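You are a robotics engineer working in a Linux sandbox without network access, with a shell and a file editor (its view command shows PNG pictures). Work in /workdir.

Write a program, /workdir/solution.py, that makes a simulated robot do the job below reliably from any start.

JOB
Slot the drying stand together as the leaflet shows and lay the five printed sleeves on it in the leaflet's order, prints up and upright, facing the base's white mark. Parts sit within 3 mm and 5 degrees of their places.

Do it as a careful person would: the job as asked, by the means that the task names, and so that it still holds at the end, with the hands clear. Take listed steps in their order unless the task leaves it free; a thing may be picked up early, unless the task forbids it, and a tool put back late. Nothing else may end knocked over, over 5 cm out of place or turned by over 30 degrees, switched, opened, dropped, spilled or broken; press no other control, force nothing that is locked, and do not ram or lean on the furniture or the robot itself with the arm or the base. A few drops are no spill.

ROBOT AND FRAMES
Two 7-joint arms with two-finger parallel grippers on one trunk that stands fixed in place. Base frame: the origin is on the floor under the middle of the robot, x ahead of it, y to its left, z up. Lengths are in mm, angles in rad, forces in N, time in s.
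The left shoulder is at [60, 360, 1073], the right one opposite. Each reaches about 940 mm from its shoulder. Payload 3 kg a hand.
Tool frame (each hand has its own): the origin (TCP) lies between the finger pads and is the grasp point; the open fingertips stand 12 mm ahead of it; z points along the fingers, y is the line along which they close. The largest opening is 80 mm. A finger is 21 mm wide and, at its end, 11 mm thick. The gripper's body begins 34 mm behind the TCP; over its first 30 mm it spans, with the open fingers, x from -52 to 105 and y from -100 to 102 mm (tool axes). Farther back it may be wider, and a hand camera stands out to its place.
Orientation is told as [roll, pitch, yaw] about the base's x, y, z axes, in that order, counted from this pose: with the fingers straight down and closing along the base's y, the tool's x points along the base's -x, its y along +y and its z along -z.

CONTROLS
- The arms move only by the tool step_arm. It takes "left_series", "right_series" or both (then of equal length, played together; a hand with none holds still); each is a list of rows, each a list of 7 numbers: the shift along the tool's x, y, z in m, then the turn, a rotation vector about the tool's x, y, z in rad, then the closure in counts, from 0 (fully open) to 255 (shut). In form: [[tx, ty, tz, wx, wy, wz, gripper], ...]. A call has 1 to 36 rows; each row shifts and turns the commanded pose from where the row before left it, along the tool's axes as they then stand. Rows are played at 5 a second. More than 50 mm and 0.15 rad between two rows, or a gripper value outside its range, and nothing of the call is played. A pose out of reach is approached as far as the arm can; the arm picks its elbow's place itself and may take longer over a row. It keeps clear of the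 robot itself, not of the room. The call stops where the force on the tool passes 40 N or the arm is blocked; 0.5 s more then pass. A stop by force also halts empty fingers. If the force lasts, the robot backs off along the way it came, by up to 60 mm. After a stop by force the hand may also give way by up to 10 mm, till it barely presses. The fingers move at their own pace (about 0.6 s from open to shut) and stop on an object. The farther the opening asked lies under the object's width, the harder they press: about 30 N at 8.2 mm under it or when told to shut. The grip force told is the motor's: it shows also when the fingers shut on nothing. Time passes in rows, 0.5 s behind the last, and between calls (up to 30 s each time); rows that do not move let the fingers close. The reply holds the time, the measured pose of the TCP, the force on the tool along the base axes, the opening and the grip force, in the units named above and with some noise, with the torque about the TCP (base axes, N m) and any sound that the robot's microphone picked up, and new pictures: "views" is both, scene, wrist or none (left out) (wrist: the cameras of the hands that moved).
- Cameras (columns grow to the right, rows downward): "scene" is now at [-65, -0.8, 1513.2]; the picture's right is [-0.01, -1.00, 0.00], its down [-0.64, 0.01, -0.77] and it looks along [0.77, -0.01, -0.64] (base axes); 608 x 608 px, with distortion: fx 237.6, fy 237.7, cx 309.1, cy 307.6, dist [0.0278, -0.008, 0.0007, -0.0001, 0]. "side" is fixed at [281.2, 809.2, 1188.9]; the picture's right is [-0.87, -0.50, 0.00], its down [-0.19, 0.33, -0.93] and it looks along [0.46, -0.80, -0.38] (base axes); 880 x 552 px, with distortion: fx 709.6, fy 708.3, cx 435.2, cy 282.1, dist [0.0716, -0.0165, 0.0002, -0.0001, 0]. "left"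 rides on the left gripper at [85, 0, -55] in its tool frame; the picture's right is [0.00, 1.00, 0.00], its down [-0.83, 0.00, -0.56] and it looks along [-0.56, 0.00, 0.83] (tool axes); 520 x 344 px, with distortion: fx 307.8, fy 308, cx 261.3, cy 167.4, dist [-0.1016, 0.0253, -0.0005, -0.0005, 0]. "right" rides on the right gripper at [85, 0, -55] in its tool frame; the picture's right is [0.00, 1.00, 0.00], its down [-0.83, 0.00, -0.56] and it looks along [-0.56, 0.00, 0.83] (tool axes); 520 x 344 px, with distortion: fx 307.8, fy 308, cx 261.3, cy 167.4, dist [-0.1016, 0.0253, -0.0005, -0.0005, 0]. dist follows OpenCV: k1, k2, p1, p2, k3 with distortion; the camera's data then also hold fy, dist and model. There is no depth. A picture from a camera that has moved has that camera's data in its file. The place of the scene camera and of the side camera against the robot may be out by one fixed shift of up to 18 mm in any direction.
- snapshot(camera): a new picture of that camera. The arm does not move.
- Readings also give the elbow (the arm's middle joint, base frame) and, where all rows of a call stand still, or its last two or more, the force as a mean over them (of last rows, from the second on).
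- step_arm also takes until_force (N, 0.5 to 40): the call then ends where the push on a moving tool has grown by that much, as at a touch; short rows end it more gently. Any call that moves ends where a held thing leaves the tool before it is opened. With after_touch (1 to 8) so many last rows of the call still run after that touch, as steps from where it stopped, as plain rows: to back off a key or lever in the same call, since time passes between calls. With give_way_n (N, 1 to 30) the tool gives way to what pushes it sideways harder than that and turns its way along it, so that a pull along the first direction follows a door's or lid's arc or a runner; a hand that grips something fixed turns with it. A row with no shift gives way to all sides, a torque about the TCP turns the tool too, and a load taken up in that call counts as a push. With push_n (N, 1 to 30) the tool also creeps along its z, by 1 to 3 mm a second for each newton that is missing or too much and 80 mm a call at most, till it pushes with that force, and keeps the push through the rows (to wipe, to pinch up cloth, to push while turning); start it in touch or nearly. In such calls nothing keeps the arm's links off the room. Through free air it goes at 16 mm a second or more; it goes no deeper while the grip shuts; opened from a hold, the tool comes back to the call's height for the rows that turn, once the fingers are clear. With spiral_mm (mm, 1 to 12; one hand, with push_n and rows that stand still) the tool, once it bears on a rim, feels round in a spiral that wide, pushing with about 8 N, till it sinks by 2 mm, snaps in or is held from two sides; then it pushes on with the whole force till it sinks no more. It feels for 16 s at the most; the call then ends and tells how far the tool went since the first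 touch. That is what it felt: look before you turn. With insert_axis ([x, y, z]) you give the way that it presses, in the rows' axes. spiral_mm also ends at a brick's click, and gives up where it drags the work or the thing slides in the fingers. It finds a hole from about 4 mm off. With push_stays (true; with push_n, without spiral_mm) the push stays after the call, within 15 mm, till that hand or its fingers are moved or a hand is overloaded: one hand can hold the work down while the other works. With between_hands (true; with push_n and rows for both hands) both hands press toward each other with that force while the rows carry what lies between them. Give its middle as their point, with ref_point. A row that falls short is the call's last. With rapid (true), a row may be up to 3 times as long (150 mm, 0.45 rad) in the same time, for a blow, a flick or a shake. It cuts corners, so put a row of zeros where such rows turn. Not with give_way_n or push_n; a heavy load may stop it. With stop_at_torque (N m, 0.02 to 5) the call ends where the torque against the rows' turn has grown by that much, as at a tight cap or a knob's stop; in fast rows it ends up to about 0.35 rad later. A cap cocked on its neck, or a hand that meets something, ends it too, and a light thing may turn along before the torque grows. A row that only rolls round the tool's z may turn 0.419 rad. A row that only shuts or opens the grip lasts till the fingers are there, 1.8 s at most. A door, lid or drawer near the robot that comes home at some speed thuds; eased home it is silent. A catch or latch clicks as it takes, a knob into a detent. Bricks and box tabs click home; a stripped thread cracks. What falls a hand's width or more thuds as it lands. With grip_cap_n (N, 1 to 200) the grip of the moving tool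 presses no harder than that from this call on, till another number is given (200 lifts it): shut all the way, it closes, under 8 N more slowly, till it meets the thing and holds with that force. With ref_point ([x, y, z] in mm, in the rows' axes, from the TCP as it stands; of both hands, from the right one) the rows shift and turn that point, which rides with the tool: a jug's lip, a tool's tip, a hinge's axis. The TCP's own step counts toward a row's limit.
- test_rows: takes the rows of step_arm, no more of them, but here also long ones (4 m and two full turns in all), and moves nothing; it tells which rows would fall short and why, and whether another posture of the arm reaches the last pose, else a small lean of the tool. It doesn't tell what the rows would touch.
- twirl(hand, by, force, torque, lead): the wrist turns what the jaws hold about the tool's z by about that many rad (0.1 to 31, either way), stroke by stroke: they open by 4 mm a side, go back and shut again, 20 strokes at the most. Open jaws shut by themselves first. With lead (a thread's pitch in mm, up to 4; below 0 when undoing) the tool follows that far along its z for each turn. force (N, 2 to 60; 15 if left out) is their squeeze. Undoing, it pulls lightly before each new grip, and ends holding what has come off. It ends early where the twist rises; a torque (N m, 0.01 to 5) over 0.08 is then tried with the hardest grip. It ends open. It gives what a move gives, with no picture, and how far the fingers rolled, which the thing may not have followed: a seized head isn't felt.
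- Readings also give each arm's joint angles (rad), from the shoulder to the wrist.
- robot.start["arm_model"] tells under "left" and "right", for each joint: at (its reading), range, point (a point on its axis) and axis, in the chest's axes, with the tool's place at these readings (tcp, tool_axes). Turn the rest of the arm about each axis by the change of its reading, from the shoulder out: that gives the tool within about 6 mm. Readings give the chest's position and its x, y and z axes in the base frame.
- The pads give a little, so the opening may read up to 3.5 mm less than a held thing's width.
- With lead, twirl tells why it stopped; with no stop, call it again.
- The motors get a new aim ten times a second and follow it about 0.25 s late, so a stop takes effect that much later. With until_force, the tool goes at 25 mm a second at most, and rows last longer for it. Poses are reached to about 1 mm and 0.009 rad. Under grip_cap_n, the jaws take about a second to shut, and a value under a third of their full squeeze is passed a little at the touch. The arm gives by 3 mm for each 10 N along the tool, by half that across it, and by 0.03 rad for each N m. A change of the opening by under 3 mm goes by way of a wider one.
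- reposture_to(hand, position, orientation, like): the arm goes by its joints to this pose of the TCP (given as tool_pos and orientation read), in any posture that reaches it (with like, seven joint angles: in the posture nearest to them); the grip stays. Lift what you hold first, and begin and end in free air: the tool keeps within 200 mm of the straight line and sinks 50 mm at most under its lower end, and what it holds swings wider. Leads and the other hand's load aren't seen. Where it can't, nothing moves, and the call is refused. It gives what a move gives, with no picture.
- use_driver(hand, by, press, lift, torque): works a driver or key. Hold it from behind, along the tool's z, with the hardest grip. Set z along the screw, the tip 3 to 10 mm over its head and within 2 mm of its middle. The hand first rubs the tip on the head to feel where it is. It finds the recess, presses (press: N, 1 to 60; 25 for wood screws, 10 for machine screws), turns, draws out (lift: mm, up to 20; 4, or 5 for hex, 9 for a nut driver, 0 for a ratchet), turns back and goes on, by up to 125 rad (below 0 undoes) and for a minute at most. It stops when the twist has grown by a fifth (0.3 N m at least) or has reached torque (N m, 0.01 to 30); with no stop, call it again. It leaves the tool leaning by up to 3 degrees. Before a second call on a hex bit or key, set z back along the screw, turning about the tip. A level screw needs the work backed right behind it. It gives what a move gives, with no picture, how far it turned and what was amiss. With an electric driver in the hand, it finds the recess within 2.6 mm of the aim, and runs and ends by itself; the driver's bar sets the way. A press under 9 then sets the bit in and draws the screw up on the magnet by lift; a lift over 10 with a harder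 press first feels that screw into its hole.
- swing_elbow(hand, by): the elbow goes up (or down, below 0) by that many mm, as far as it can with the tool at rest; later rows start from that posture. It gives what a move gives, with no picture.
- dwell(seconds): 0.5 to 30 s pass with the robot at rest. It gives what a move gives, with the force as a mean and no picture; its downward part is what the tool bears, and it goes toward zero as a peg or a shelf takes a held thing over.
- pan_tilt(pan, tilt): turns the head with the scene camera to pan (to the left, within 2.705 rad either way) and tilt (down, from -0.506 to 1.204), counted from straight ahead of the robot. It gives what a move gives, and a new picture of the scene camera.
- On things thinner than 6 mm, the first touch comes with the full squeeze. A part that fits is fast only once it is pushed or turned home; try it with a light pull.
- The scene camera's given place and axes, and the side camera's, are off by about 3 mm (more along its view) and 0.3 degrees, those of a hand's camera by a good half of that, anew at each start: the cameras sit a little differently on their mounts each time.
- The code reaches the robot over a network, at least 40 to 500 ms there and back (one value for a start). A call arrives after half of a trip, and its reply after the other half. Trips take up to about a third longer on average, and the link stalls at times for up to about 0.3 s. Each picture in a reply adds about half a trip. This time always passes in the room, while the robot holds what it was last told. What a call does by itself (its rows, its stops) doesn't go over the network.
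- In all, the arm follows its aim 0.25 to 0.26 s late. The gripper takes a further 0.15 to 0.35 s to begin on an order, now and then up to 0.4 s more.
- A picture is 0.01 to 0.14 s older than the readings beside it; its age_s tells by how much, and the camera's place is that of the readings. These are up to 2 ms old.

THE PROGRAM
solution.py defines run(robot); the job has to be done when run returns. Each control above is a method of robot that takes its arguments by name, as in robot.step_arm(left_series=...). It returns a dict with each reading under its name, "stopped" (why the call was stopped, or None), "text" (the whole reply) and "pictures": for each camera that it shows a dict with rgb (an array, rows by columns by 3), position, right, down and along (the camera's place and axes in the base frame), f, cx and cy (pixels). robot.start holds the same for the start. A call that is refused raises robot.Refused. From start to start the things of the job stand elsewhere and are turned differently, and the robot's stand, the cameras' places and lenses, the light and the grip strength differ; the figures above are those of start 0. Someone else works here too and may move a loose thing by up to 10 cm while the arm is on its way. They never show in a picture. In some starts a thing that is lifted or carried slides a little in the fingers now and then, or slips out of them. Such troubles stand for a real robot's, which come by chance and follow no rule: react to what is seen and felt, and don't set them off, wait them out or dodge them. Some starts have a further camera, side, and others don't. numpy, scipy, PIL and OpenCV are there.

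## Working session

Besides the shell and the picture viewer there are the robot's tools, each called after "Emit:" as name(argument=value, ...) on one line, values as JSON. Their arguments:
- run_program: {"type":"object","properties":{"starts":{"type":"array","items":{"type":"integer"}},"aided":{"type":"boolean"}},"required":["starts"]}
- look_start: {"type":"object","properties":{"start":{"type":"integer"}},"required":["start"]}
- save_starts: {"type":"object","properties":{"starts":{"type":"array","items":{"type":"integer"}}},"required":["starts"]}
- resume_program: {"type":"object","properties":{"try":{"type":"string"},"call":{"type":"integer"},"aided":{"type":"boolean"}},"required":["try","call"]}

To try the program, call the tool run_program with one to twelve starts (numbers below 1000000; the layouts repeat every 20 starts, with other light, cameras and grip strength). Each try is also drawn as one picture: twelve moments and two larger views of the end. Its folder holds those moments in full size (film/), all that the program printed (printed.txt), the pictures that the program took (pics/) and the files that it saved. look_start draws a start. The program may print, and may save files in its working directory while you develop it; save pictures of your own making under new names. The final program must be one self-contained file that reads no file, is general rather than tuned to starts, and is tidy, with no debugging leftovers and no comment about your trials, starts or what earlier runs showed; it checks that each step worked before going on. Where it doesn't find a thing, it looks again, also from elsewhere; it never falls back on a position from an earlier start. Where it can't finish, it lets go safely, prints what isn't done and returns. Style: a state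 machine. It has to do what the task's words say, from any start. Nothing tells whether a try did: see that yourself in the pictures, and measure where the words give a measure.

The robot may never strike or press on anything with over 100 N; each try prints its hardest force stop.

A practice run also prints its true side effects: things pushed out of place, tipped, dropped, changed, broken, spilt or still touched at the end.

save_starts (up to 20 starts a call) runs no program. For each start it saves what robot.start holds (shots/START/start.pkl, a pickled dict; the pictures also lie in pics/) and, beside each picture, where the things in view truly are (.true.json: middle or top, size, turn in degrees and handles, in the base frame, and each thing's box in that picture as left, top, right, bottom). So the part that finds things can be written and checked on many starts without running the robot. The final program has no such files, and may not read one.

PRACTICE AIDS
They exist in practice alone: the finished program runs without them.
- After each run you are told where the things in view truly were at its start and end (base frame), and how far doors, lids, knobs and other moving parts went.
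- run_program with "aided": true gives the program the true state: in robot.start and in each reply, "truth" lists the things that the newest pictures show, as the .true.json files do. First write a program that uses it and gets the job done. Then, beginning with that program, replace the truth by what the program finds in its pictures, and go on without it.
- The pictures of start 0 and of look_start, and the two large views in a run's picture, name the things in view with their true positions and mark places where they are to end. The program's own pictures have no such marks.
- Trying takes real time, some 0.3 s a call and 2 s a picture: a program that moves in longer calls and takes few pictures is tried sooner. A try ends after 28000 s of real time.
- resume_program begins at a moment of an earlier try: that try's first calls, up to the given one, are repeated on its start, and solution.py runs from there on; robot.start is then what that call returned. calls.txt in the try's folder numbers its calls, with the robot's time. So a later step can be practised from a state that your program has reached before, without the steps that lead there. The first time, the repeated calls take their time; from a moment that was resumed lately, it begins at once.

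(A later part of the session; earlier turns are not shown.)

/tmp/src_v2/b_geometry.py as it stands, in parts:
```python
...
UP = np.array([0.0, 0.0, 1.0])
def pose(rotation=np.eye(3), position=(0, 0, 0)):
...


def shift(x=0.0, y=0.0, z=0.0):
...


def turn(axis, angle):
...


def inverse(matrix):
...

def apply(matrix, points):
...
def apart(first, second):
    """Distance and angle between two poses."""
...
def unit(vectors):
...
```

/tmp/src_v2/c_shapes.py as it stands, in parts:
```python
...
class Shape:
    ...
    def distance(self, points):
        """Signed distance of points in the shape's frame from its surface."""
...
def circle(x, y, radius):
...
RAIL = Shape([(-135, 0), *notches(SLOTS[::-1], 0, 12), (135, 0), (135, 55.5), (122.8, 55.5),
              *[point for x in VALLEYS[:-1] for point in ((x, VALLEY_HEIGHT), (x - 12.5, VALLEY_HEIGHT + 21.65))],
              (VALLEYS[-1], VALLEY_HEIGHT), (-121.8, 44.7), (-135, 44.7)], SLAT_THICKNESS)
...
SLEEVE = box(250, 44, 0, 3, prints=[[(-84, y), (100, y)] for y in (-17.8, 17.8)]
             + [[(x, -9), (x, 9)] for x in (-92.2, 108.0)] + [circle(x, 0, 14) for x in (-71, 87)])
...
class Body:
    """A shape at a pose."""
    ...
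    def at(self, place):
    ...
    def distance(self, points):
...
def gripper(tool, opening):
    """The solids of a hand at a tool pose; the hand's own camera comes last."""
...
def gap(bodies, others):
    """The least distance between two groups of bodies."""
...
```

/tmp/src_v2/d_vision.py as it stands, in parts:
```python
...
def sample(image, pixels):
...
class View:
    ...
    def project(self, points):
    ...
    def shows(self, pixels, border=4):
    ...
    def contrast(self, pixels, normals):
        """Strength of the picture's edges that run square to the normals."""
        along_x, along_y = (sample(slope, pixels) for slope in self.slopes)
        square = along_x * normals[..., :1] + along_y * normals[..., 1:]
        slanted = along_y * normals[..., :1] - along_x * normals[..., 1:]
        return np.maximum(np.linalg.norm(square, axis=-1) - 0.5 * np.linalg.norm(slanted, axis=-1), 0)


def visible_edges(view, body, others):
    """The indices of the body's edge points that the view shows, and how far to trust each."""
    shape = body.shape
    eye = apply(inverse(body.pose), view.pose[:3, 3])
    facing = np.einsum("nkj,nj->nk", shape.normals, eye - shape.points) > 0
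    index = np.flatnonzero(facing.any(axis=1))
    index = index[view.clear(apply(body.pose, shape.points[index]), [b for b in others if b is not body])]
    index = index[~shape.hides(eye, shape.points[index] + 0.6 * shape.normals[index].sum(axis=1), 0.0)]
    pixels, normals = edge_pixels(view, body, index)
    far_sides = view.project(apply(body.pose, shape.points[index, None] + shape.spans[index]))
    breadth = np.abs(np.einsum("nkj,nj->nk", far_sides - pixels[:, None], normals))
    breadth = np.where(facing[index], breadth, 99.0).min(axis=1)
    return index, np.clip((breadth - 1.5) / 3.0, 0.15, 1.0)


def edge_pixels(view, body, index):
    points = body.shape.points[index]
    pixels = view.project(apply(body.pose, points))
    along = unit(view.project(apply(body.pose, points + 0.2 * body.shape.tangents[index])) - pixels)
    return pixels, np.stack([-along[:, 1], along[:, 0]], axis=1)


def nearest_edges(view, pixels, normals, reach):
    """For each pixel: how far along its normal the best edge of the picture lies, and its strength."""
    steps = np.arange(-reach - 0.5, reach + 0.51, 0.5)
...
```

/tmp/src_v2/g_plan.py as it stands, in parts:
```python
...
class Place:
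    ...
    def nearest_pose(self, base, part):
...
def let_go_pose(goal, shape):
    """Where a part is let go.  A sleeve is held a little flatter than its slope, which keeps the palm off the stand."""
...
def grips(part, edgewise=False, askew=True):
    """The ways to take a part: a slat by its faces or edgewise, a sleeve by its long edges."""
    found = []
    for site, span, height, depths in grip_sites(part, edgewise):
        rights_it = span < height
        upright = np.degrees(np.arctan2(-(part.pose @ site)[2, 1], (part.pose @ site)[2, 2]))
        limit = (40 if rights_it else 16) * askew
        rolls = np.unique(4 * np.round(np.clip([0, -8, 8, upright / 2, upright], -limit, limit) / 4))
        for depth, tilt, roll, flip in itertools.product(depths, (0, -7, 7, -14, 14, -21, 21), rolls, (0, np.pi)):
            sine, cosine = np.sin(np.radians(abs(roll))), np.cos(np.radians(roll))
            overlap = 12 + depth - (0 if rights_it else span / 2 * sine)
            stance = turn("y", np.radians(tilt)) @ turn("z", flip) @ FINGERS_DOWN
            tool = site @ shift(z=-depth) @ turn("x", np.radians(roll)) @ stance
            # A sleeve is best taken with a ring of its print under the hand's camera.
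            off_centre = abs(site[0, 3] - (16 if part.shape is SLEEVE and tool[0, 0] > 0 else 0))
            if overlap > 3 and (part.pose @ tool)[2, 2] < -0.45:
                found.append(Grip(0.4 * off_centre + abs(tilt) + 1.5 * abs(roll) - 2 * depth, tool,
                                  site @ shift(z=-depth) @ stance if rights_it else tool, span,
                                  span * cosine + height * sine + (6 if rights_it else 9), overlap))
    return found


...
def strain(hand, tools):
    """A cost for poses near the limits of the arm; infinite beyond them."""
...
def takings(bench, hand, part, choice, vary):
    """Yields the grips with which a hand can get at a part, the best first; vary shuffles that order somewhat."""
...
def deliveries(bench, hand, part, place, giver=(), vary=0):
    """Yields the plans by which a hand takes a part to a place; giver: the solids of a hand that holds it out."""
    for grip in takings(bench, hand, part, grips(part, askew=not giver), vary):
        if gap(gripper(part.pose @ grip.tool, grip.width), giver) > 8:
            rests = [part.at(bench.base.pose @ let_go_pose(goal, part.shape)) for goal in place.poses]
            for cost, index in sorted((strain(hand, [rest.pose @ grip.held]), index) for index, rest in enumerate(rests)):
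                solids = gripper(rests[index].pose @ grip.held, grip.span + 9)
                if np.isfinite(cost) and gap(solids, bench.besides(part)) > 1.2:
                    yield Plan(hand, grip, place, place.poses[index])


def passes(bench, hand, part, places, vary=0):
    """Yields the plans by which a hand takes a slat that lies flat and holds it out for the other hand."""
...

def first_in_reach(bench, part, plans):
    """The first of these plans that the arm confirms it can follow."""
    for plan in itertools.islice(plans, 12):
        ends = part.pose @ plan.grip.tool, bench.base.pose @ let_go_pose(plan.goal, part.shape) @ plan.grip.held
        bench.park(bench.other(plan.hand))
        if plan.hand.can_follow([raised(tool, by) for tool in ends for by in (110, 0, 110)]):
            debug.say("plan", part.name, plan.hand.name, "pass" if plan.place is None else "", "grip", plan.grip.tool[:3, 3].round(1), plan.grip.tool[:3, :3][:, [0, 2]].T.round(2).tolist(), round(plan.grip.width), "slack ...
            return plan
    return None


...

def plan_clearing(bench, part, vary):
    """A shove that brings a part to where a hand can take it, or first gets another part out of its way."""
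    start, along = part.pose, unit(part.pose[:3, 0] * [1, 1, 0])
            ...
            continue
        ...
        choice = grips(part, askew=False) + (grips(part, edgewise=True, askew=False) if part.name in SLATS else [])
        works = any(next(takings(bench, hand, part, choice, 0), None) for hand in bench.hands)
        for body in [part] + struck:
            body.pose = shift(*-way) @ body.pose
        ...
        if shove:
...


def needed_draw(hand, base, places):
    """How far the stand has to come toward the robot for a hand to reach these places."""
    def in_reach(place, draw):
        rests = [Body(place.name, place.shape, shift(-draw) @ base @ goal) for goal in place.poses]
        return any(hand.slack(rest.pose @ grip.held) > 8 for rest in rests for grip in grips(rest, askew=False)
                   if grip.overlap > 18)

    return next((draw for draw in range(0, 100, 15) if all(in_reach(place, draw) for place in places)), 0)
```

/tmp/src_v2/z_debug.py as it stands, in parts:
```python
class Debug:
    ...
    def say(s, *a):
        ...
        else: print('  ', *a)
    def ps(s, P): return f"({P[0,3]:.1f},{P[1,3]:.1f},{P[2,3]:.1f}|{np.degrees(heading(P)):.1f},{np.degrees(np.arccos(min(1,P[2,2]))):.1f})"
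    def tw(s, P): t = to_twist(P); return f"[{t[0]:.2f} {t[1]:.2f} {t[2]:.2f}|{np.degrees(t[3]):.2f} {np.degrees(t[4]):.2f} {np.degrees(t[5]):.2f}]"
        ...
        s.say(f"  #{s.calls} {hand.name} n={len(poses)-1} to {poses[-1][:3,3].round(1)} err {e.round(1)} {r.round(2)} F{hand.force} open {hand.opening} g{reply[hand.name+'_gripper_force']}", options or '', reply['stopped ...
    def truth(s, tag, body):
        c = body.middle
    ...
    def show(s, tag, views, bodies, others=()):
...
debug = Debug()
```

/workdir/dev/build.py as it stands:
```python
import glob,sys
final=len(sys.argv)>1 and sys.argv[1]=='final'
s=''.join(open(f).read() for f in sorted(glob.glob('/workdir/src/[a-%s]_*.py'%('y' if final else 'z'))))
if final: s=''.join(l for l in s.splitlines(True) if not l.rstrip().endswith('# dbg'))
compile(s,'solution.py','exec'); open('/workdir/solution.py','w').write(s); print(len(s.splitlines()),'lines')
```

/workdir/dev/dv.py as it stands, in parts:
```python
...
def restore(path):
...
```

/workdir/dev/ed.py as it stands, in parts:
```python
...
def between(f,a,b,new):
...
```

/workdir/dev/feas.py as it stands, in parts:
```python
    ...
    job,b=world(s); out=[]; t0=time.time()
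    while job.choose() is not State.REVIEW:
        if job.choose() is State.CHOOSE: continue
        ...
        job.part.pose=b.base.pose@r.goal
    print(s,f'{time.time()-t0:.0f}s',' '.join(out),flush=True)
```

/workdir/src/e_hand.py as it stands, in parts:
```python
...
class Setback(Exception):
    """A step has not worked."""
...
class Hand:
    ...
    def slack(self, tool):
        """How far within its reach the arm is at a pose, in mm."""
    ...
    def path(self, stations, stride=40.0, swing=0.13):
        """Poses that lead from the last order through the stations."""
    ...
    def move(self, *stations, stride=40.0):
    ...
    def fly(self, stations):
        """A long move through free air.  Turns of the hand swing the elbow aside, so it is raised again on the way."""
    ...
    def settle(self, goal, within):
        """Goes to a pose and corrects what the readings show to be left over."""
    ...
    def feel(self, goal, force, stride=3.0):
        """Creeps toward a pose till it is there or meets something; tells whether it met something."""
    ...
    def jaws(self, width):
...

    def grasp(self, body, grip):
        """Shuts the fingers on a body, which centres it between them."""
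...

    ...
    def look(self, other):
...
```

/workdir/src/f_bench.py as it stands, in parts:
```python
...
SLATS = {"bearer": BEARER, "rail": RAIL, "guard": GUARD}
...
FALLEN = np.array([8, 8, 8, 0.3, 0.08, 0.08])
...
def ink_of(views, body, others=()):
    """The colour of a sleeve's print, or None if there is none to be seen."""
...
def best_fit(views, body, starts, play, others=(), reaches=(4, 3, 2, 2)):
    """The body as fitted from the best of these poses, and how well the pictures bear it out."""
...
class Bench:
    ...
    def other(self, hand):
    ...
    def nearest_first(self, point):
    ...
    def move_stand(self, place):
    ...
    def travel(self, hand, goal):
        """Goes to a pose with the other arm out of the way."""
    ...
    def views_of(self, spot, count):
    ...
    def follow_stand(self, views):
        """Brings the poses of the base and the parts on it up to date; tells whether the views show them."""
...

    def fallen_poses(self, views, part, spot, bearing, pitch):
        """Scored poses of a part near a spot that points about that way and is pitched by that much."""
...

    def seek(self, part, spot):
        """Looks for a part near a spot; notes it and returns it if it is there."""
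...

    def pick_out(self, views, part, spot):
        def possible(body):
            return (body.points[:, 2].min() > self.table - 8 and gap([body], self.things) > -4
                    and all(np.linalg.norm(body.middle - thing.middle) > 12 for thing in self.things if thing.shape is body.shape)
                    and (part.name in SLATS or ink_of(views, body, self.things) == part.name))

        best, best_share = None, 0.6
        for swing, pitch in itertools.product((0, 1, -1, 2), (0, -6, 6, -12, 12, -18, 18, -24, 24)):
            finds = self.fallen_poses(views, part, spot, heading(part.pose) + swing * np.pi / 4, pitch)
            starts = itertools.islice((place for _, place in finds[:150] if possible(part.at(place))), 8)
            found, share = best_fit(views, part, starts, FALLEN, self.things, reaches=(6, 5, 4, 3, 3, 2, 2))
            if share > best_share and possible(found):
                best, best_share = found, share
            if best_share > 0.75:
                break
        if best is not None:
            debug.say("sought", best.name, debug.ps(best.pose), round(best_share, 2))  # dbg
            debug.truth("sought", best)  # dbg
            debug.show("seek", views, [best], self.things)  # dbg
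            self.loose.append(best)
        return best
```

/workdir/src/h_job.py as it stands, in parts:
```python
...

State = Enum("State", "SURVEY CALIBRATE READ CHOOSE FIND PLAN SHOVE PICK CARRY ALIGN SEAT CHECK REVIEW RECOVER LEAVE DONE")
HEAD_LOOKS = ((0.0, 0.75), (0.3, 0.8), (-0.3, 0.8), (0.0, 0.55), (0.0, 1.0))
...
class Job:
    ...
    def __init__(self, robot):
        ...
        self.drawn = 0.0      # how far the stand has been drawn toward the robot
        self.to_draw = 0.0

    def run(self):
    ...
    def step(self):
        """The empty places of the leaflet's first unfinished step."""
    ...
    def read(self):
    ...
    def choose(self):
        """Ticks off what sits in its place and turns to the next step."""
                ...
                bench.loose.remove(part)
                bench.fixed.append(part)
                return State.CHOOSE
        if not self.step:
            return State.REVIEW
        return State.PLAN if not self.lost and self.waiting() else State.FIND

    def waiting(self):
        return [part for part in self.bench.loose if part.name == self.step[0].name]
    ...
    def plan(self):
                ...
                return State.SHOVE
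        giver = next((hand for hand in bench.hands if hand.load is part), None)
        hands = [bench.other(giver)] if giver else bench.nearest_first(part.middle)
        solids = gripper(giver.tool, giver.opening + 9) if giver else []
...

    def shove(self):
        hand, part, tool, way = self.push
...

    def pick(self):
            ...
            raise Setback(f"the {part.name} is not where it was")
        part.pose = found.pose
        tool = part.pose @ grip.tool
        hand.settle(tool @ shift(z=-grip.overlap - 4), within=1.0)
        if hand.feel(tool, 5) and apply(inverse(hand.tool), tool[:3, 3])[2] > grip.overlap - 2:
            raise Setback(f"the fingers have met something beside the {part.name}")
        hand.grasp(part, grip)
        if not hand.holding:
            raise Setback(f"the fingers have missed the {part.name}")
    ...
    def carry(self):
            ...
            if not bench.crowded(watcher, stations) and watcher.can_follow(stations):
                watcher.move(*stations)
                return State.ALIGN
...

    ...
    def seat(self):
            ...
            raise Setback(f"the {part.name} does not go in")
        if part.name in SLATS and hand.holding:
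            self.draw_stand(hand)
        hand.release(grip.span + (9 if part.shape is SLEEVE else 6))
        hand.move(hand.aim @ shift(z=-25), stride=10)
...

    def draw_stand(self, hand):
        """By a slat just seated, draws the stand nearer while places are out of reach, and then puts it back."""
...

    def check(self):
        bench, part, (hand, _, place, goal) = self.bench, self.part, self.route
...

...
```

```bash
cd /workdir && python3 - <<'EOF'
import sys; sys.path.insert(0,'dev'); from ed import *
sub('g_plan.py',
'1.5 * abs(roll) - 2 * depth','(1.5 if rights_it else 3) * abs(roll) - 2 * depth',
'''def first_in_reach(bench, part, plans):
    """The first of these plans that the arm confirms it can follow."""
    for plan in itertools.islice(plans, 12):
''','''def routes(bench, part, places, vary):
    """Yields the plans that bring a part to one of these places, the handiest first."""
    giver = next((hand for hand in bench.hands if hand.load is part), None)
    hands = [bench.other(giver)] if giver else bench.nearest_first(part.middle)
    solids = gripper(giver.tool, giver.opening + 9) if giver else []
    for hand in hands:
        for place in sorted(places, key=lambda place: -np.linalg.norm(
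                place.nearest_pose(bench.base, part)[:3, 3] - hand.shoulder)):
            yield from itertools.islice(deliveries(bench, hand, part, place, solids, vary), 8)
    if part.name in SLATS and not giver:
        for hand in hands:
            yield from itertools.islice(passes(bench, hand, part, places, vary), 8)


def first_in_reach(bench, part, plans):
    """The first of these plans that the arm confirms it can follow."""
    for plan in plans:
''',
'def plan_clearing(bench, part, vary):','def plan_clearing(bench, part, places, vary):',
'''        works = any(next(takings(bench, hand, part, choice, 0), None) for hand in bench.hands)
''','''        works = (any(next(takings(bench, hand, part, choice, 0), None) for hand in bench.hands)
                 and next(routes(bench, part, places, 0), None))
''')
between('g_plan.py','def needed_draw(',None,'''def needed_draw(hand, base, places):
    """How far the stand has to come toward the robot for a hand to reach one of these places with ease."""
    def in_reach(place, draw):
        rests = [Body(place.name, place.shape, shift(-draw) @ base @ goal) for goal in place.poses]
        return any(hand.slack(rest.pose @ grip.held) > 20 for rest in rests for grip in grips(rest, askew=False)
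                   if grip.cost < 0 or place.shape is SLEEVE)

    return next((draw for draw in range(0, 120, 10) if any(in_reach(place, draw) for place in places)), 0)


def plan_draw(bench, way):
    """The hand, the seated slat and the grip by which the stand is pulled along a way without turning, or None."""
    options = []
    for hand, part in itertools.product(bench.hands, [part for part in bench.fixed if part.name in SLATS]):
        for grip in itertools.islice(takings(bench, hand, part, grips(part, askew=False), 0), 4):
            tool = part.pose @ grip.tool
            lever = abs(np.cross(unit(way), tool[:3, 3] - bench.base.middle)[2])
            options.append((lever + grip.cost + strain(hand, [tool, shift(*way) @ tool]), hand, part, grip))
    cost, *best = min(options, key=lambda option: option[0], default=[np.inf])
    return best if np.isfinite(cost) else None

''')
sub('h_job.py',
'FIND PLAN SHOVE PICK','FIND PLAN DRAW SHOVE PICK',
'''        self.to_draw = 0.0
''','''        self.to_draw = 0.0    # how far it is to be drawn next
''',
'''                bench.fixed.append(part)
                return State.CHOOSE
''','''                bench.fixed.append(part)
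                if part.name in SLATS and self.step and self.step[0].shape is SLEEVE:
                    self.to_draw = -self.drawn
                return State.CHOOSE
        if self.to_draw:
            return State.DRAW
''',
'''        if part.name in SLATS and hand.holding:
            self.draw_stand(hand)
''','',
'''        part.pose = found.pose
        tool = part.pose @ grip.tool
        hand.settle(tool @ shift(z=-grip.overlap - 4), within=1.0)
        if hand.feel(tool, 5) and apply(inverse(hand.tool), tool[:3, 3])[2] > grip.overlap - 2:
            raise Setback(f"the fingers have met something beside the {part.name}")
        hand.grasp(part, grip)
''','''        part.pose = found.pose
        hand.close_in(part, grip)
        hand.grasp(part, grip)
''',
'watcher.move(*stations)','watcher.fly(stations)')
between('h_job.py','    def draw_stand(self','    def check(self','')
between('h_job.py','        giver = next((hand for hand in bench.hands if hand.load is part), None)\n        hands','    def shove(self','''        route = first_in_reach(bench, part, routes(bench, part, self.step, vary))
        if route:
            self.route = route
            return State.PICK
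        if all(hand.load is None for hand in bench.hands):
            self.to_draw = needed_draw(bench.nearest_first(part.middle)[0], bench.base.pose, self.step)
            if self.to_draw:
                return State.DRAW
            self.push = plan_clearing(bench, part, self.step, vary)
            if self.push:
                return State.SHOVE
        raise Setback(f"the {part.name} cannot be taken to its place")

    def draw(self):
        """Pulls the stand by one of its slats: nearer if a place is out of reach, and back when the slats are in."""
        bench, way = self.bench, np.array([-self.to_draw, 0.0, 0.0])
        option = plan_draw(bench, way)
        if option is None:
            self.to_draw = 0.0
            raise Setback("the stand cannot be drawn")
        hand, part, grip = option
        debug.say("draw", self.to_draw, hand.name, part.name, debug.ps(part.pose), grip.tool[:3, 3])  # dbg
        hand.width = grip.width
        bench.travel(hand, part.pose @ grip.tool @ shift(z=-80))
        if not bench.follow_stand([bench.look(hand)]):
            raise Setback("the stand is not to be made out")
        hand.close_in(part, grip)
        hand.jaws(0)
        self.drawn, self.to_draw = self.drawn + self.to_draw, 0.0
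        bench.move_stand(shift(*way) @ bench.base.pose)
        hand.move(shift(*way) @ hand.aim, stride=5)
        hand.jaws(grip.width + 4)
        hand.move(hand.aim @ shift(z=-30), stride=10)
        if not bench.follow_stand(bench.views_of(bench.base.middle, 2)):
            raise Setback("the stand is not to be made out")
        return State.CHOOSE

''')
sub('e_hand.py','''    def grasp(self, body, grip):''','''    def close_in(self, body, grip):
        """Brings the open fingers down on both sides of a body."""
        tool = body.pose @ grip.tool
        self.settle(tool @ shift(z=-grip.overlap - 4), within=1.0)
        if self.feel(tool, 5) and apply(inverse(self.tool), tool[:3, 3])[2] > grip.overlap - 2:
            raise Setback(f"the fingers have met something beside the {body.name}")

    def grasp(self, body, grip):''')
s=open('dev/feas.py').read()
a=s.index("    while job.choose()"); b=s.index("    print(s,")
s=s[:a]+'''    for _ in range(60):
        st=job.choose()
        if st is State.REVIEW: break
        if st is State.CHOOSE: continue
        try: st=st if st is State.DRAW else job.plan()
        except Setback as e: out.append('XX'); break
        if st is State.SHOVE: p=job.push; p.part.pose=shift(*p.way)@p.part.pose; out.append(f'shove {p.part.name} {p.way.round()}'); continue
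        if st is State.DRAW:
            o=plan_draw(b,np.array([-job.to_draw,0,0])); out.append(f'draw{job.to_draw} {o[0].name} {o[1].name} {(o[1].pose@o[2].tool)[:3,3].round()}'); b.move_stand(shift(-job.to_draw)@b.base.pose); job.drawn+=job.to_draw; job.to_draw=0; continue
        r=job.route; g=r.grip.tool
        out.append(f"{r.hand.name[0]}{g[0,3]:.0f}/{np.degrees(np.arcsin(g[0,2])):.0f}/{np.degrees(np.arcsin(g[1,2])):.0f}:{r.hand.slack(b.base.pose@let_go_pose(r.goal,job.part.shape)@g):.0f}")
        job.part.pose=b.base.pose@r.goal
'''+s[b:]
open('dev/feas.py','w').write(s)
EOF
python3 dev/build.py; (python3 dev/feas.py 0 1 5 18 4 10 > /tmp/f1.txt &  python3 dev/feas.py 16 15 6 12 9 8 > /tmp/f2.txt; wait); cat /tmp/f1.txt /tmp/f2.txt; python3 -c "import cv2;print(cv2.__version__,cv2.createLineSegmentDetector)"
```

```text
1669 lines
0 118s l-30/0/0:6 l0/0/0:27 l0/0/0:63 l18/-0/0:100 draw50 right bearer [730.  -9. 793.] l18/-0/0:17 l0/0/0:188 draw60 left bearer [680.  -9. 793.] l0/0/0:5 draw-110.0 right bearer [620.  -9. 793.] r16/-0/0:8 r16/-0/0:34 shove orange [-70.   4.   0.] shove purple [-70.   4.   0.] r16/-0/0:58 r16/-0/0:78 r16/-0/0:96
1 9s l0/0/0:197 l0/0/0:208 l0/0/0:135 l18/0/0:223 l18/0/0:180 l0/0/0:191 l0/0/0:136 r16/-0/0:216 r16/-0/0:230 r16/-0/0:185 r0/21/0:144 r16/-0/0:97
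5 9s l0/0/0:210 l0/0/0:189 l0/0/0:107 l18/0/0:238 l18/0/0:170 l0/0/0:223 l0/0/0:134 r16/-0/0:146 r16/-0/0:181 r16/-0/0:213 r16/14/0:169 r16/-0/0:126
18 10s l0/0/0:107 l0/0/0:196 l0/0/0:206 l18/0/0:177 l18/0/0:148 l0/0/0:126 l0/0/0:237 r0/0/0:146 r0/0/0:108 r0/0/0:69 r0/0/0:28 r-15/7/0:9
4 8s l0/0/0:38 l0/0/0:129 l0/0/0:218 l18/0/0:84 l18/0/0:141 l0/0/0:66 l0/0/0:175 r16/-0/0:9 r16/-0/0:50 r16/-0/0:90 r16/-0/0:129 r16/-0/0:167
10 6s l0/0/0:121 l0/0/0:215 l0/0/0:179 l18/0/0:176 l18/0/0:221 l0/0/0:162 l0/0/0:237 r16/-0/0:46 r16/-0/0:82 r16/-0/0:116 r16/-0/0:147 r16/-0/0:177
16 13s l0/0/0:203 l0/0/0:201 l0/0/0:127 l18/0/0:231 l18/0/0:174 l0/0/0:200 l0/0/0:131 r16/-0/0:192 r16/-0/0:228 r16/-0/0:196 r16/21/0:152 r16/-0/0:108
15 14s l0/0/0:192 l0/0/0:212 l0/0/0:138 l18/0/0:219 l18/0/0:185 l0/0/0:188 l0/0/0:140 r16/-0/0:185 r16/-0/0:223 r16/-0/0:206 r16/21/0:161 r16/-0/0:117
6 16s l-45/7/0:5 l0/0/0:68 l0/0/0:154 l18/0/0:21 l18/0/0:85 l15/0/0:12 l0/0/0:123 r16/-0/0:51 r16/-0/0:94 r16/-0/0:136 r16/-0/0:177 r16/-0/0:216
12 11s l0/0/0:128 l0/0/0:221 l0/0/0:175 l18/0/0:180 l18/0/0:228 l0/0/0:164 l0/0/0:228 r16/-0/0:42 r16/-0/0:79 r16/-0/0:114 r16/-0/0:147 r16/-0/0:177
9 11s l0/0/0:123 l0/0/0:194 l0/0/0:192 l18/0/0:134 l18/0/0:233 l0/0/0:95 l0/0/0:200 r16/-0/0:233 r16/-0/0:210 r16/-0/0:168 r16/-0/0:128 r16/-0/0:91
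8 10s l0/0/0:53 l0/0/0:135 l0/0/0:212 l18/0/0:81 l18/0/0:162 l0/0/0:51 l0/0/0:208 r16/-0/0:187 r16/-0/0:229 r16/-0/0:216 r16/-0/0:178 r16/-0/0:141
4.12.0 <built-in function createLineSegmentDetector>
```

```bash
cd /workdir && python3 - <<'EOF'
import sys; sys.path.insert(0,'dev'); from ed import *
sub('g_plan.py',
'''    for grip in takings(bench, hand, part, grips(part, askew=not giver), vary):
        if gap(gripper(part.pose @ grip.tool, grip.width), giver) > 8:
            rests = [part.at(bench.base.pose @ let_go_pose(goal, part.shape)) for goal in place.poses]
            for cost, index in sorted((strain(hand, [rest.pose @ grip.held]), index) for index, rest in enumerate(rests)):
                solids = gripper(rests[index].pose @ grip.held, grip.span + 9)
''','''    rests = [bench.base.pose @ let_go_pose(goal, part.shape) for goal in place.poses]
    choice = [grip for grip in grips(part, askew=not giver) if any(hand.slack(rest @ grip.held) > 0 for rest in rests)]
    for grip in takings(bench, hand, part, choice, vary):
        if gap(gripper(part.pose @ grip.tool, grip.width), giver) > 8:
            for cost, index in sorted((strain(hand, [rest @ grip.held]), index) for index, rest in enumerate(rests)):
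                solids = gripper(rests[index] @ grip.held, grip.span + 9)
''',
'''> 20 for rest in rests for grip in grips(rest, askew=False)
                   if grip.cost < 0 or place.shape is SLEEVE)''','''> 12 for rest in rests for grip in grips(rest, askew=False)
                   if grip.cost < 15 or place.shape is SLEEVE)''')
sub('d_vision.py','''        return np.maximum(np.linalg.norm(square, axis=-1) - 0.5 * np.linalg.norm(slanted, axis=-1), 0)
''','''        return np.maximum(np.linalg.norm(square, axis=-1) - 0.5 * np.linalg.norm(slanted, axis=-1), 0)

    @functools.cached_property
    def segments(self):
        """The picture's straight edges as pairs of pixels."""
        channels = [np.uint8(255 * (self.rgb[..., k] / 255) ** 0.6) for k in (0, 2)]
        found = [cv2.createLineSegmentDetector().detect(channel)[0] for channel in channels]
        return np.concatenate([np.zeros((0, 1, 4))] + [lines for lines in found if lines is not None]).reshape(-1, 2, 2)

    @functools.cached_property
    def segment_maps(self):
        """For each of twelve directions, how near each pixel is to a straight edge that runs that way."""
        maps = np.ones((12, *self.rgb.shape[:2]), np.uint8)
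        for start, end in self.segments:
            direction = np.arctan2(*(end - start)[::-1]) * 12 / np.pi
            for layer in (np.floor(direction), np.ceil(direction)):
                cv2.line(maps[int(layer) % 12], np.round(start).astype(int), np.round(end).astype(int), 0)
        return np.exp(-(np.array([cv2.distanceTransform(layer, cv2.DIST_L2, 3) for layer in maps]) / 2.5) ** 2)

    def support(self, points, tangents):
        """How well straight edges of the picture meet points of edges in space, from 0 to 1."""
        pixels = self.project(points)
        along = self.project(points + tangents) - pixels
        layers = np.round(np.arctan2(along[..., 1], along[..., 0]) * 12 / np.pi).astype(int) % 12
        cells = np.clip(np.round(pixels).astype(int), 0, self.size - 1)
        return self.segment_maps[layers, cells[..., 1], cells[..., 0]] * self.shows(pixels)
''')
s=open('src/d_vision.py').read()
s=s.rstrip('\n')+'''


def straight_edges(views, wanted, count):
    """The longest edges in space that the views agree on, as pairs of ends; wanted tells which points may be on one."""
    sights = []
    for view in views:
        long = view.segments[np.linalg.norm(np.diff(view.segments, axis=1)[:, 0], axis=1) > 22]
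        if len(long):
            sights.append((view.pose[:3, 3], view.rays(long).reshape(-1, 2, 3)))
    ends = [np.zeros((0, 2, 3))]
    for (eye, rays), (other_eye, other_rays) in itertools.permutations(sights, 2):
        planes = np.cross(other_rays[:, 0], other_rays[:, 1])
        depths = (planes @ (other_eye - eye))[:, None, None] / (np.einsum("pk,sek->pse", planes, rays) + 1e-12)
        ends.append((eye + depths[..., None] * rays).reshape(-1, 2, 3))
    ends = np.concatenate(ends)
    ends = ends[np.abs(unit(ends[:, 1] - ends[:, 0])[:, 2]) < 0.65]
    ends = ends[wanted(ends).any(axis=1) & wanted(ends.mean(axis=1))]
    runs, points = ends[:, 1] - ends[:, 0], np.linspace(ends[:, 0], ends[:, 1], 12, axis=1)
    shares = np.sort([view.support(points, unit(runs)[:, None]).mean(axis=1) for view in views], axis=0)
    merits = shares[-3:].prod(axis=0) * shares[-4:].mean(axis=0) * np.sqrt(np.minimum(np.linalg.norm(runs, axis=1), 200))
    edges = []
    while len(edges) < count and merits.max(initial=0) > 0:
        best = merits.argmax()
        edges.append(ends[best])
        merits[np.linalg.norm(np.cross(ends - ends[best, 0], unit(runs[best])), axis=2).max(axis=1) < 3.5] = 0
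    return edges


def poses_along(views, shape, edge, floor):
    """Scores and poses of a shape that has one of its long edges on an edge in space, rolled and slid in every way."""
    lengthwise = np.abs(shape.tangents[:, 0]) > 0.99
    spots, counts = np.unique(shape.points[lengthwise, 1:].round(1), axis=0, return_counts=True)
    along = unit(edge[1] - edge[0])
    across = unit(np.cross(UP, along))
    frame = pose(np.column_stack([along, across, np.cross(along, across)]), edge.mean(axis=0))
    ways = (0, np.pi) if shape in (RAIL, SLEEVE) else (0,)
    poses = np.array([frame @ turn("z", way) @ turn("x", roll) @ shift(0, *-spot) for way in ways
                      for roll in np.radians(range(-126, 127, 7)) for spot in spots[counts > 20]])
    play = max(shape.high[0] - np.linalg.norm(edge[1] - edge[0]) / 2, 0) + 15
    poses = (poses[:, None] @ np.array([shift(x) for x in np.arange(-play, play, 5.0)])).reshape(-1, 4, 4)
    index = np.r_[np.flatnonzero(lengthwise)[::11], np.flatnonzero(~lengthwise)[::max(np.sum(~lengthwise) // 50, 1)]]
    poses = poses[(poses[:, 2, :3] @ shape.points[index].T + poses[:, 2, 3:]).min(axis=1) > floor]
    turned = np.swapaxes(poses[:, :3, :3], 1, 2)
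    points, tangents = shape.points[index] @ turned + poses[:, None, :3, 3], shape.tangents[index] @ turned
    met = total = 0
    for view in views:
        eyes = np.einsum("nij,nj->ni", turned, view.pose[:3, 3] - poses[:, :3, 3])
        facing = (np.einsum("pkj,nj->npk", shape.normals[index], eyes)
                  > np.einsum("pkj,pj->pk", shape.normals[index], shape.points[index])).any(axis=2)
        met, total = met + np.sum(facing * view.support(points, tangents), axis=1), total + facing.sum(axis=1)
    return met / (total + 20), poses

'''
open('src/d_vision.py','w').write(s)
between('f_bench.py','    def fallen_poses(self','    def seek(self','')
between('f_bench.py','    def pick_out(self',None,'''    def pick_out(self, views, part, spot):
        def unexplained(points):
            wanted = ((np.linalg.norm(points[..., :2] - spot[:2], axis=-1) < 260)
                      & (np.abs(points[..., 2] - self.table - 70) < 72))
            for thing in self.things:
                wanted[wanted] = thing.distance(points[wanted]) > 2.0
            return wanted

        def possible(body):
            return (gap([body], self.things) > -4 and (part.name in SLATS or ink_of(views, body, self.things) == part.name)
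                    and all(np.linalg.norm(body.middle - thing.middle) > 12 for thing in self.things if thing.shape is body.shape))

        finds = []
        for edge in straight_edges(views, unexplained, 24):
            scores, poses = poses_along(views, part.shape, edge, self.table - 5)
            finds += [(scores[index], part.at(poses[index])) for index in np.argsort(-scores)[:6]]
            debug.edge(edge, scores, poses)  # dbg
        starts = [part.pose]
        for _, find in sorted(finds, key=lambda find: -find[0]):
            if len(starts) < 12 and all(apart(find.pose, start) @ np.array([1, 50]) > 8 for start in starts) and possible(find):
                starts.append(find.pose)
        found, share = best_fit(views, part, starts, FALLEN, self.things, reaches=(6, 5, 4, 3, 3, 2, 2))
        debug.say("sought", found.name, debug.ps(found.pose), round(share, 2))  # dbg
        debug.truth("sought", found)  # dbg
        debug.show("seek", views, [found], self.things)  # dbg
        if share < 0.6 or not possible(found):
            return None
        self.loose.append(found)
        return found

''')
sub('z_debug.py','    def truth(s, tag','''    verbose = False
    def edge(s, edge, scores, poses):
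        if s.verbose and len(scores): s.say('edge', edge.round().tolist(), len(scores), round(scores.max(), 2), s.ps(poses[scores.argmax()]))
    def truth(s, tag''','min(1,P[2,2])','np.clip(P[2,2],-1,1)')
EOF
cat > dev/sk.py <<'EOF'
import sys,time; sys.path.insert(0,'dev')
from dv import *
np.set_printoptions(legacy='1.25')
fs=[a for a in sys.argv[1:] if a!='-v']; debug.verbose='-v' in sys.argv
for f in fs:
    b,views,part,D=restore(f); t0=time.time(); print(f,part.name)
    part.pose=shift(z=300)@part.pose
    b.pick_out(views,part,D['spot']); print(f'   {time.time()-t0:.0f}s')
EOF
python3 dev/sk.py -v runs/013_start20/d0191_seek.pkl
```

```text
runs/013_start20/d0191_seek.pkl rail
   edge [[634.0, 376.0, 807.0], [886.0, 377.0, 806.0]] 1480 0.35 (755.7,380.7,806.7|0.1,7.0)
   edge [[923.0, 378.0, 748.0], [925.0, 179.0, 745.0]] 2280 0.23 (927.0,288.3,749.5|90.6,42.0)
   edge [[920.0, 380.0, 750.0], [922.0, 182.0, 748.0]] 2405 0.23 (924.2,290.1,752.2|90.4,42.0)
   edge [[920.0, 380.0, 750.0], [924.0, 181.0, 746.0]] 2322 0.23 (923.6,316.0,745.3|-88.6,56.0)
   edge [[881.0, 422.0, 809.0], [636.0, 423.0, 804.0]] 1776 0.33 (760.7,417.8,805.0|-0.2,14.0)
   edge [[926.0, 379.0, 744.0], [925.0, 179.0, 745.0]] 2014 0.24 (928.5,288.7,747.4|89.8,42.0)
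   edge [[634.0, 412.0, 807.0], [888.0, 413.0, 805.0]] 1480 0.34 (758.0,416.9,806.7|0.4,14.0)
   edge [[915.0, 380.0, 754.0], [920.0, 183.0, 750.0]] 2431 0.25 (920.8,289.7,755.2|91.5,42.0)
   edge [[931.0, 316.0, 739.0], [920.0, 185.0, 750.0]] 772 0.18 (920.5,230.1,749.7|-94.7,49.2)
   edge [[632.0, 413.0, 804.0], [881.0, 413.0, 808.0]] 1628 0.32 (760.6,417.5,807.4|-0.1,14.0)
   edge [[927.0, 314.0, 743.0], [918.0, 182.0, 752.0]] 1767 0.22 (928.3,278.7,748.1|85.8,42.2)
   edge [[862.0, 425.0, 797.0], [652.0, 425.0, 797.0]] 2664 0.35 (736.9,420.4,795.9|-179.9,14.0)
   edge [[923.0, 296.0, 748.0], [928.0, 179.0, 743.0]] 2707 0.24 (926.1,291.4,750.5|92.5,42.1)
   edge [[636.0, 427.0, 784.0], [910.0, 427.0, 785.0]] 888 0.38 (763.2,422.8,783.6|-0.0,14.0)
   edge [[865.0, 374.0, 826.0], [630.0, 374.0, 825.0]] 1924 0.39 (715.4,378.7,825.6|-0.1,7.0)
   edge [[638.0, 389.0, 783.0], [908.0, 390.0, 783.0]] 888 0.37 (758.1,385.1,782.2|0.0,7.0)
   edge [[889.0, 423.0, 804.0], [628.0, 427.0, 784.0]] 1184 0.36 (739.6,421.1,791.8|-0.9,14.7)
   edge [[553.0, 458.0, 741.0], [553.0, 346.0, 738.0]] 1724 0.27 (548.8,356.4,739.1|-89.9,7.1)
   edge [[710.0, 180.0, 747.0], [603.0, 179.0, 747.0]] 4368 0.23 (702.8,183.7,745.2|-179.4,28.0)
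   edge [[714.0, 441.0, 741.0], [923.0, 442.0, 741.0]] 1414 0.33 (793.4,437.2,739.8|0.2,14.0)
   edge [[553.0, 458.0, 746.0], [553.0, 247.0, 744.0]] 1738 0.25 (548.6,308.0,745.0|90.0,7.0)
   edge [[889.0, 423.0, 804.0], [629.0, 422.0, 808.0]] 1184 0.34 (759.2,418.0,805.4|0.3,14.0)
   edge [[910.0, 326.0, 760.0], [913.0, 191.0, 757.0]] 4281 0.23 (913.5,311.1,763.1|-88.7,42.0)
   edge [[616.0, 377.0, 801.0], [880.0, 376.0, 811.0]] 1184 0.37 (759.8,380.7,806.9|-0.2,7.4)
     best_fit rail 12 [('(761.6,381.6,800.4|0.1,5.6)', 0.35), ('(746.8,382.2,802.1|-0.1,6.9)', 0.35), ('(754.9,379.5,823.8|0.0,6.9)', 0.33)]
   sought rail (761.6,381.6,800.4|0.1,5.6) 0.35
   truth sought side guard [762.0, 382.0, 776.0] 0.0 0 mine [761. 379. 828.] (761.6,381.6,800.4|0.1,5.6)
   9s
```

```bash
cd /workdir && python3 - <<'EOF'
import sys; sys.path.insert(0,'dev'); from ed import *
between('d_vision.py','\n    @functools.cached_property\n    def segments(self)','\n\ndef visible_edges','')
between('d_vision.py','def straight_edges(',None,'''class Strokes:
    """The straight edges in a picture that no known body accounts for."""

    def __init__(self, view, known):
        self.view, self.eye = view, view.pose[:3, 3]
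        explained = np.zeros(view.rgb.shape[:2], np.float32)
        for body in known:
            for pixel in view.project(body.points[visible_edges(view, body, known)[0]]):
                cv2.circle(explained, np.round(pixel).astype(int), 2, 1, -1)
        channels = [np.uint8(255 * (view.rgb[..., k] / 255) ** 0.6) for k in (0, 2)]
        found = [cv2.createLineSegmentDetector().detect(channel)[0] for channel in channels]
        ends = np.concatenate([lines for lines in found if lines is not None]).reshape(-1, 2, 2)
        ends = ends[sample(explained, np.linspace(ends[:, 0], ends[:, 1], 12)).mean(axis=(0, 2)) < 0.7]
        self.rays = view.rays(ends).reshape(-1, 2, 3)[np.linalg.norm(ends[:, 1] - ends[:, 0], axis=1) > 18]
        layers = np.ones((12, *explained.shape), np.uint8)
        for start, end in ends:
            direction = np.arctan2(*(end - start)[::-1]) * 12 / np.pi
            for layer in (np.floor(direction), np.ceil(direction)):
                cv2.line(layers[int(layer) % 12], np.round(start).astype(int), np.round(end).astype(int), 0)
        self.distances = np.array([cv2.distanceTransform(layer, cv2.DIST_L2, 3) for layer in layers])

    def support(self, points, tangents, tolerance):
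        """How well strokes that run the same way meet points of edges in space, from 0 to 1."""
        pixels = self.view.project(points)
        along = self.view.project(points + tangents) - pixels
        layers = np.round(np.arctan2(along[..., 1], along[..., 0]) * 12 / np.pi).astype(int) % 12
        cells = np.clip(np.round(pixels).astype(int), 0, self.view.size - 1)
        return np.exp(-(self.distances[layers, cells[..., 1], cells[..., 0]] / tolerance) ** 2) * self.view.shows(pixels)

    def on_line(self, ends):
        """Which strokes lie on a line in space."""
        return np.abs(self.rays @ unit(np.cross(*(ends - self.eye)))).max(axis=1) < 0.006


def straight_edges(sketches, wanted, count):
    """Edges in space that the strokes of several pictures agree on, as pairs of ends; wanted tells where they may be."""
    firsts, ends, sources = np.cumsum([0] + [len(sketch.rays) for sketch in sketches]), [], []
    for (i, one), (j, other) in itertools.permutations(enumerate(sketches), 2):
        planes = np.cross(other.rays[:, 0], other.rays[:, 1])
        depths = (planes @ (other.eye - one.eye))[:, None, None] / (np.einsum("pk,sek->pse", planes, one.rays) + 1e-12)
        ends.append((one.eye + depths[..., None] * one.rays).reshape(-1, 2, 3))
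        sources.append(np.indices(depths.shape[:2]).reshape(2, -1).T + firsts[[j, i]])
    ends, sources = np.concatenate(ends), np.concatenate(sources)
    kept = wanted(ends).all(axis=1)
    ends, sources = ends[kept], sources[kept]
    runs, points = ends[:, 1] - ends[:, 0], np.linspace(ends[:, 0], ends[:, 1], 12, axis=1)
    shares = np.sort([sketch.support(points, unit(runs)[:, None], 1.8).mean(axis=1) for sketch in sketches], axis=0)
    merits = shares[-3:].prod(axis=0) * (1 + shares[0]) * np.sqrt(np.minimum(np.linalg.norm(runs, axis=1), 120))
    edges = []
    while len(edges) < count and merits.max(initial=0) > 0:
        edges.append(ends[merits.argmax()])
        merits[np.concatenate([sketch.on_line(edges[-1]) for sketch in sketches])[sources].any(axis=1)] = 0
    return edges


def edge_frame(start, end):
    along = unit(end - start)
    across = unit(np.cross(UP + [1e-3, 0, 0], along))
    return pose(np.column_stack([along, across, np.cross(along, across)]), (start + end) / 2)


def poses_on_edge(shape, edge):
    """The poses that lay any long edge of a shape on an edge in space, rolled and slid in every way."""
    seen, places = np.linalg.norm(edge[1] - edge[0]), []
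    for index in np.unique(shape.edge):
        start, end = shape.points[shape.edge == index][[0, -1]]
        length = np.linalg.norm(end - start)
        if length > max(30, seen - 20):
            slides = (max(length - seen, 0) / 2 + 7) // 5
            places += [shift(5 * k) @ inverse(edge_frame(start, end)) for k in np.arange(-slides, slides + 1)]
    turns = [edge_frame(*ends) @ turn("x", roll) for ends in (edge, edge[::-1]) for roll in np.radians(range(0, 360, 8))]
    return (np.array(turns)[:, None] @ np.reshape(places, (-1, 4, 4))).reshape(-1, 4, 4)


def stroke_scores(sketches, shape, poses):
    """How well the strokes bear out a shape at each of many poses."""
    lengthwise = np.abs(shape.tangents[:, 0]) > 0.99
    index = np.concatenate([some[::max(len(some) // 36, 1)] for some in map(np.flatnonzero, (lengthwise, ~lengthwise))])
    turned = np.swapaxes(poses[:, :3, :3], 1, 2)
    points, tangents = shape.points[index] @ turned + poses[:, None, :3, 3], shape.tangents[index] @ turned
    levels = np.einsum("pkj,pj->pk", shape.normals[index], shape.points[index])
    met = total = 0
    for sketch in sketches:
        eyes = np.einsum("nij,nj->ni", turned, sketch.eye - poses[:, :3, 3])
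        facing = (np.einsum("pkj,nj->npk", shape.normals[index], eyes) > levels).any(axis=2)
        met, total = met + np.sum(facing * sketch.support(points, tangents, 3.0), axis=1), total + facing.sum(axis=1)
    return met / (total + 20)

''')
between('f_bench.py','    def pick_out(self',None,'''    def pick_out(self, views, part, spot):
        def near(points):
            return (np.linalg.norm(points[..., :2] - spot[:2], axis=-1) < 300) & (np.abs(points[..., 2] - self.table - 70) < 68)

        def possible(body):
            return (gap([body], self.things) > -4 and (part.name in SLATS or ink_of(views, body, self.things) == part.name)
                    and all(np.linalg.norm(body.middle - thing.middle) > 12 for thing in self.things if thing.shape is body.shape))

        sketches, finds = [Strokes(view, self.things) for view in views], []
        for edge in straight_edges(sketches, near, 30):
            poses = poses_on_edge(part.shape, edge)
            poses = poses[(poses[:, 2, 2] > -0.6) & (np.abs(poses[:, 2, 0]) < 0.6)]
            poses = poses[(poses[:, 2, :3] @ part.shape.points[::9].T + poses[:, 2, 3:]).min(axis=1) > self.table - 6]
            scores = stroke_scores(sketches, part.shape, poses)
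            finds += [(scores[index], part.at(poses[index])) for index in np.argsort(-scores)[:6]]
            debug.edge(edge, scores, poses)  # dbg
        starts = [part.pose]
        for _, find in sorted(finds, key=lambda find: -find[0]):
            if len(starts) < 12 and all(np.dot(apart(find.pose, start), [1, 50]) > 8 for start in starts) and possible(find):
                starts.append(find.pose)
        found, share = best_fit(views, part, starts, FALLEN, self.things, reaches=(6, 5, 4, 3, 3, 2, 2))
        debug.say("sought", found.name, debug.ps(found.pose), round(share, 2))  # dbg
        debug.truth("sought", found)  # dbg
        debug.show("seek", views, [found], self.things)  # dbg
        if share < 0.6 or not possible(found):
            return None
        self.loose.append(found)
        return found

''')
EOF
python3 dev/sk.py -v runs/013_start20/d0191_seek.pkl
```

```text
runs/013_start20/d0191_seek.pkl rail
   edge [[729.0, 95.0, 768.0], [824.0, 79.0, 768.0]] 720 0.27 (727.1,93.0,763.9|170.5,64.0)
   edge [[917.0, 179.0, 746.0], [832.0, 179.0, 747.0]] 576 0.34 (819.2,177.2,742.3|-179.7,72.0)
   edge [[738.0, 575.0, 758.0], [801.0, 604.0, 776.0]] 639 0.17 (810.2,608.1,774.1|-155.3,88.0)
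   edge [[839.0, 341.0, 807.0], [796.0, 345.0, 785.0]] 2262 0.43 (707.6,346.9,753.3|-1.1,7.5)
   edge [[798.0, 336.0, 786.0], [839.0, 332.0, 804.0]] 2783 0.38 (706.6,346.7,759.9|-1.0,9.3)
   edge [[642.0, 337.0, 780.0], [679.0, 333.0, 803.0]] 2188 0.46 (708.3,343.2,749.2|-1.8,7.0)
   edge [[680.0, 342.0, 804.0], [642.0, 346.0, 782.0]] 2371 0.46 (707.2,343.5,748.6|-1.7,6.9)
   edge [[601.0, 368.0, 743.0], [600.0, 417.0, 746.0]] 977 0.25 (601.3,362.4,746.8|-89.0,87.9)
   edge [[779.0, 342.0, 803.0], [743.0, 346.0, 783.0]] 2399 0.44 (707.1,346.4,749.2|-1.8,7.0)
   edge [[755.0, 513.0, 745.0], [756.0, 470.0, 744.0]] 2022 0.16 (755.0,446.4,747.3|91.5,72.1)
   edge [[594.0, 336.0, 781.0], [629.0, 333.0, 803.0]] 2148 0.42 (710.0,341.5,751.7|-1.7,7.1)
   edge [[729.0, 342.0, 804.0], [693.0, 346.0, 782.0]] 2284 0.51 (708.3,344.8,748.6|-1.3,6.9)
   edge [[743.0, 337.0, 781.0], [779.0, 333.0, 803.0]] 2274 0.46 (708.0,346.1,747.8|-1.7,6.9)
   edge [[825.0, 584.0, 754.0], [804.0, 609.0, 757.0]] 3547 0.2 (719.0,541.0,836.7|-138.5,95.1)
   edge [[630.0, 342.0, 804.0], [592.0, 346.0, 782.0]] 2344 0.47 (708.0,342.9,749.4|-1.1,6.9)
   edge [[716.0, 585.0, 772.0], [797.0, 607.0, 786.0]] 663 0.2 (800.6,605.4,783.1|15.3,119.5)
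   edge [[799.0, 305.0, 759.0], [801.0, 278.0, 756.0]] 4265 0.35 (798.8,311.9,754.6|-86.5,88.1)
   edge [[779.0, 598.0, 777.0], [742.0, 587.0, 769.0]] 2988 0.19 (727.0,583.0,770.5|16.8,95.9)
   edge [[727.0, 243.0, 756.0], [726.0, 266.0, 758.0]] 4862 0.32 (720.3,329.6,760.7|91.6,32.2)
   edge [[802.0, 244.0, 744.0], [801.0, 273.0, 745.0]] 2494 0.34 (799.7,308.1,750.1|-87.4,96.1)
   edge [[710.0, 267.0, 758.0], [710.0, 243.0, 758.0]] 5295 0.37 (709.1,340.1,753.4|-90.0,96.1)
   edge [[758.0, 581.0, 752.0], [736.0, 568.0, 758.0]] 1765 0.17 (728.2,569.1,760.4|29.7,20.2)
   edge [[707.0, 281.0, 752.0], [707.0, 304.0, 753.0]] 4507 0.37 (707.1,312.3,758.0|-88.7,96.0)
   edge [[641.0, 439.0, 752.0], [603.0, 439.0, 751.0]] 2852 0.27 (603.1,303.8,750.5|89.7,87.6)
   edge [[779.0, 84.0, 771.0], [748.0, 91.0, 774.0]] 5011 0.24 (733.9,93.4,770.9|-11.3,88.0)
   edge [[735.0, 542.0, 758.0], [760.0, 521.0, 753.0]] 2200 0.17 (699.8,574.8,763.0|140.1,56.6)
   edge [[743.0, 628.0, 793.0], [803.0, 603.0, 804.0]] 1868 0.2 (805.8,603.8,800.5|156.9,119.5)
     best_fit rail 12 [('(707.5,346.7,749.0|0.0,9.4)', 0.85), ('(707.5,346.7,749.0|0.0,9.4)', 0.85), ('(707.5,346.7,749.0|0.0,9.4)', 0.85)]
   sought rail (707.5,346.7,749.0|0.0,9.4) 0.85
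   truth sought toothed rail [707.0, 343.0, 776.0] 0.0 10 mine [707.5 342.2 776.4] (707.5,346.7,749.0|0.0,9.4)
   18s
```

```bash
cd /workdir && python3 dev/build.py
```

```text
1755 lines
```

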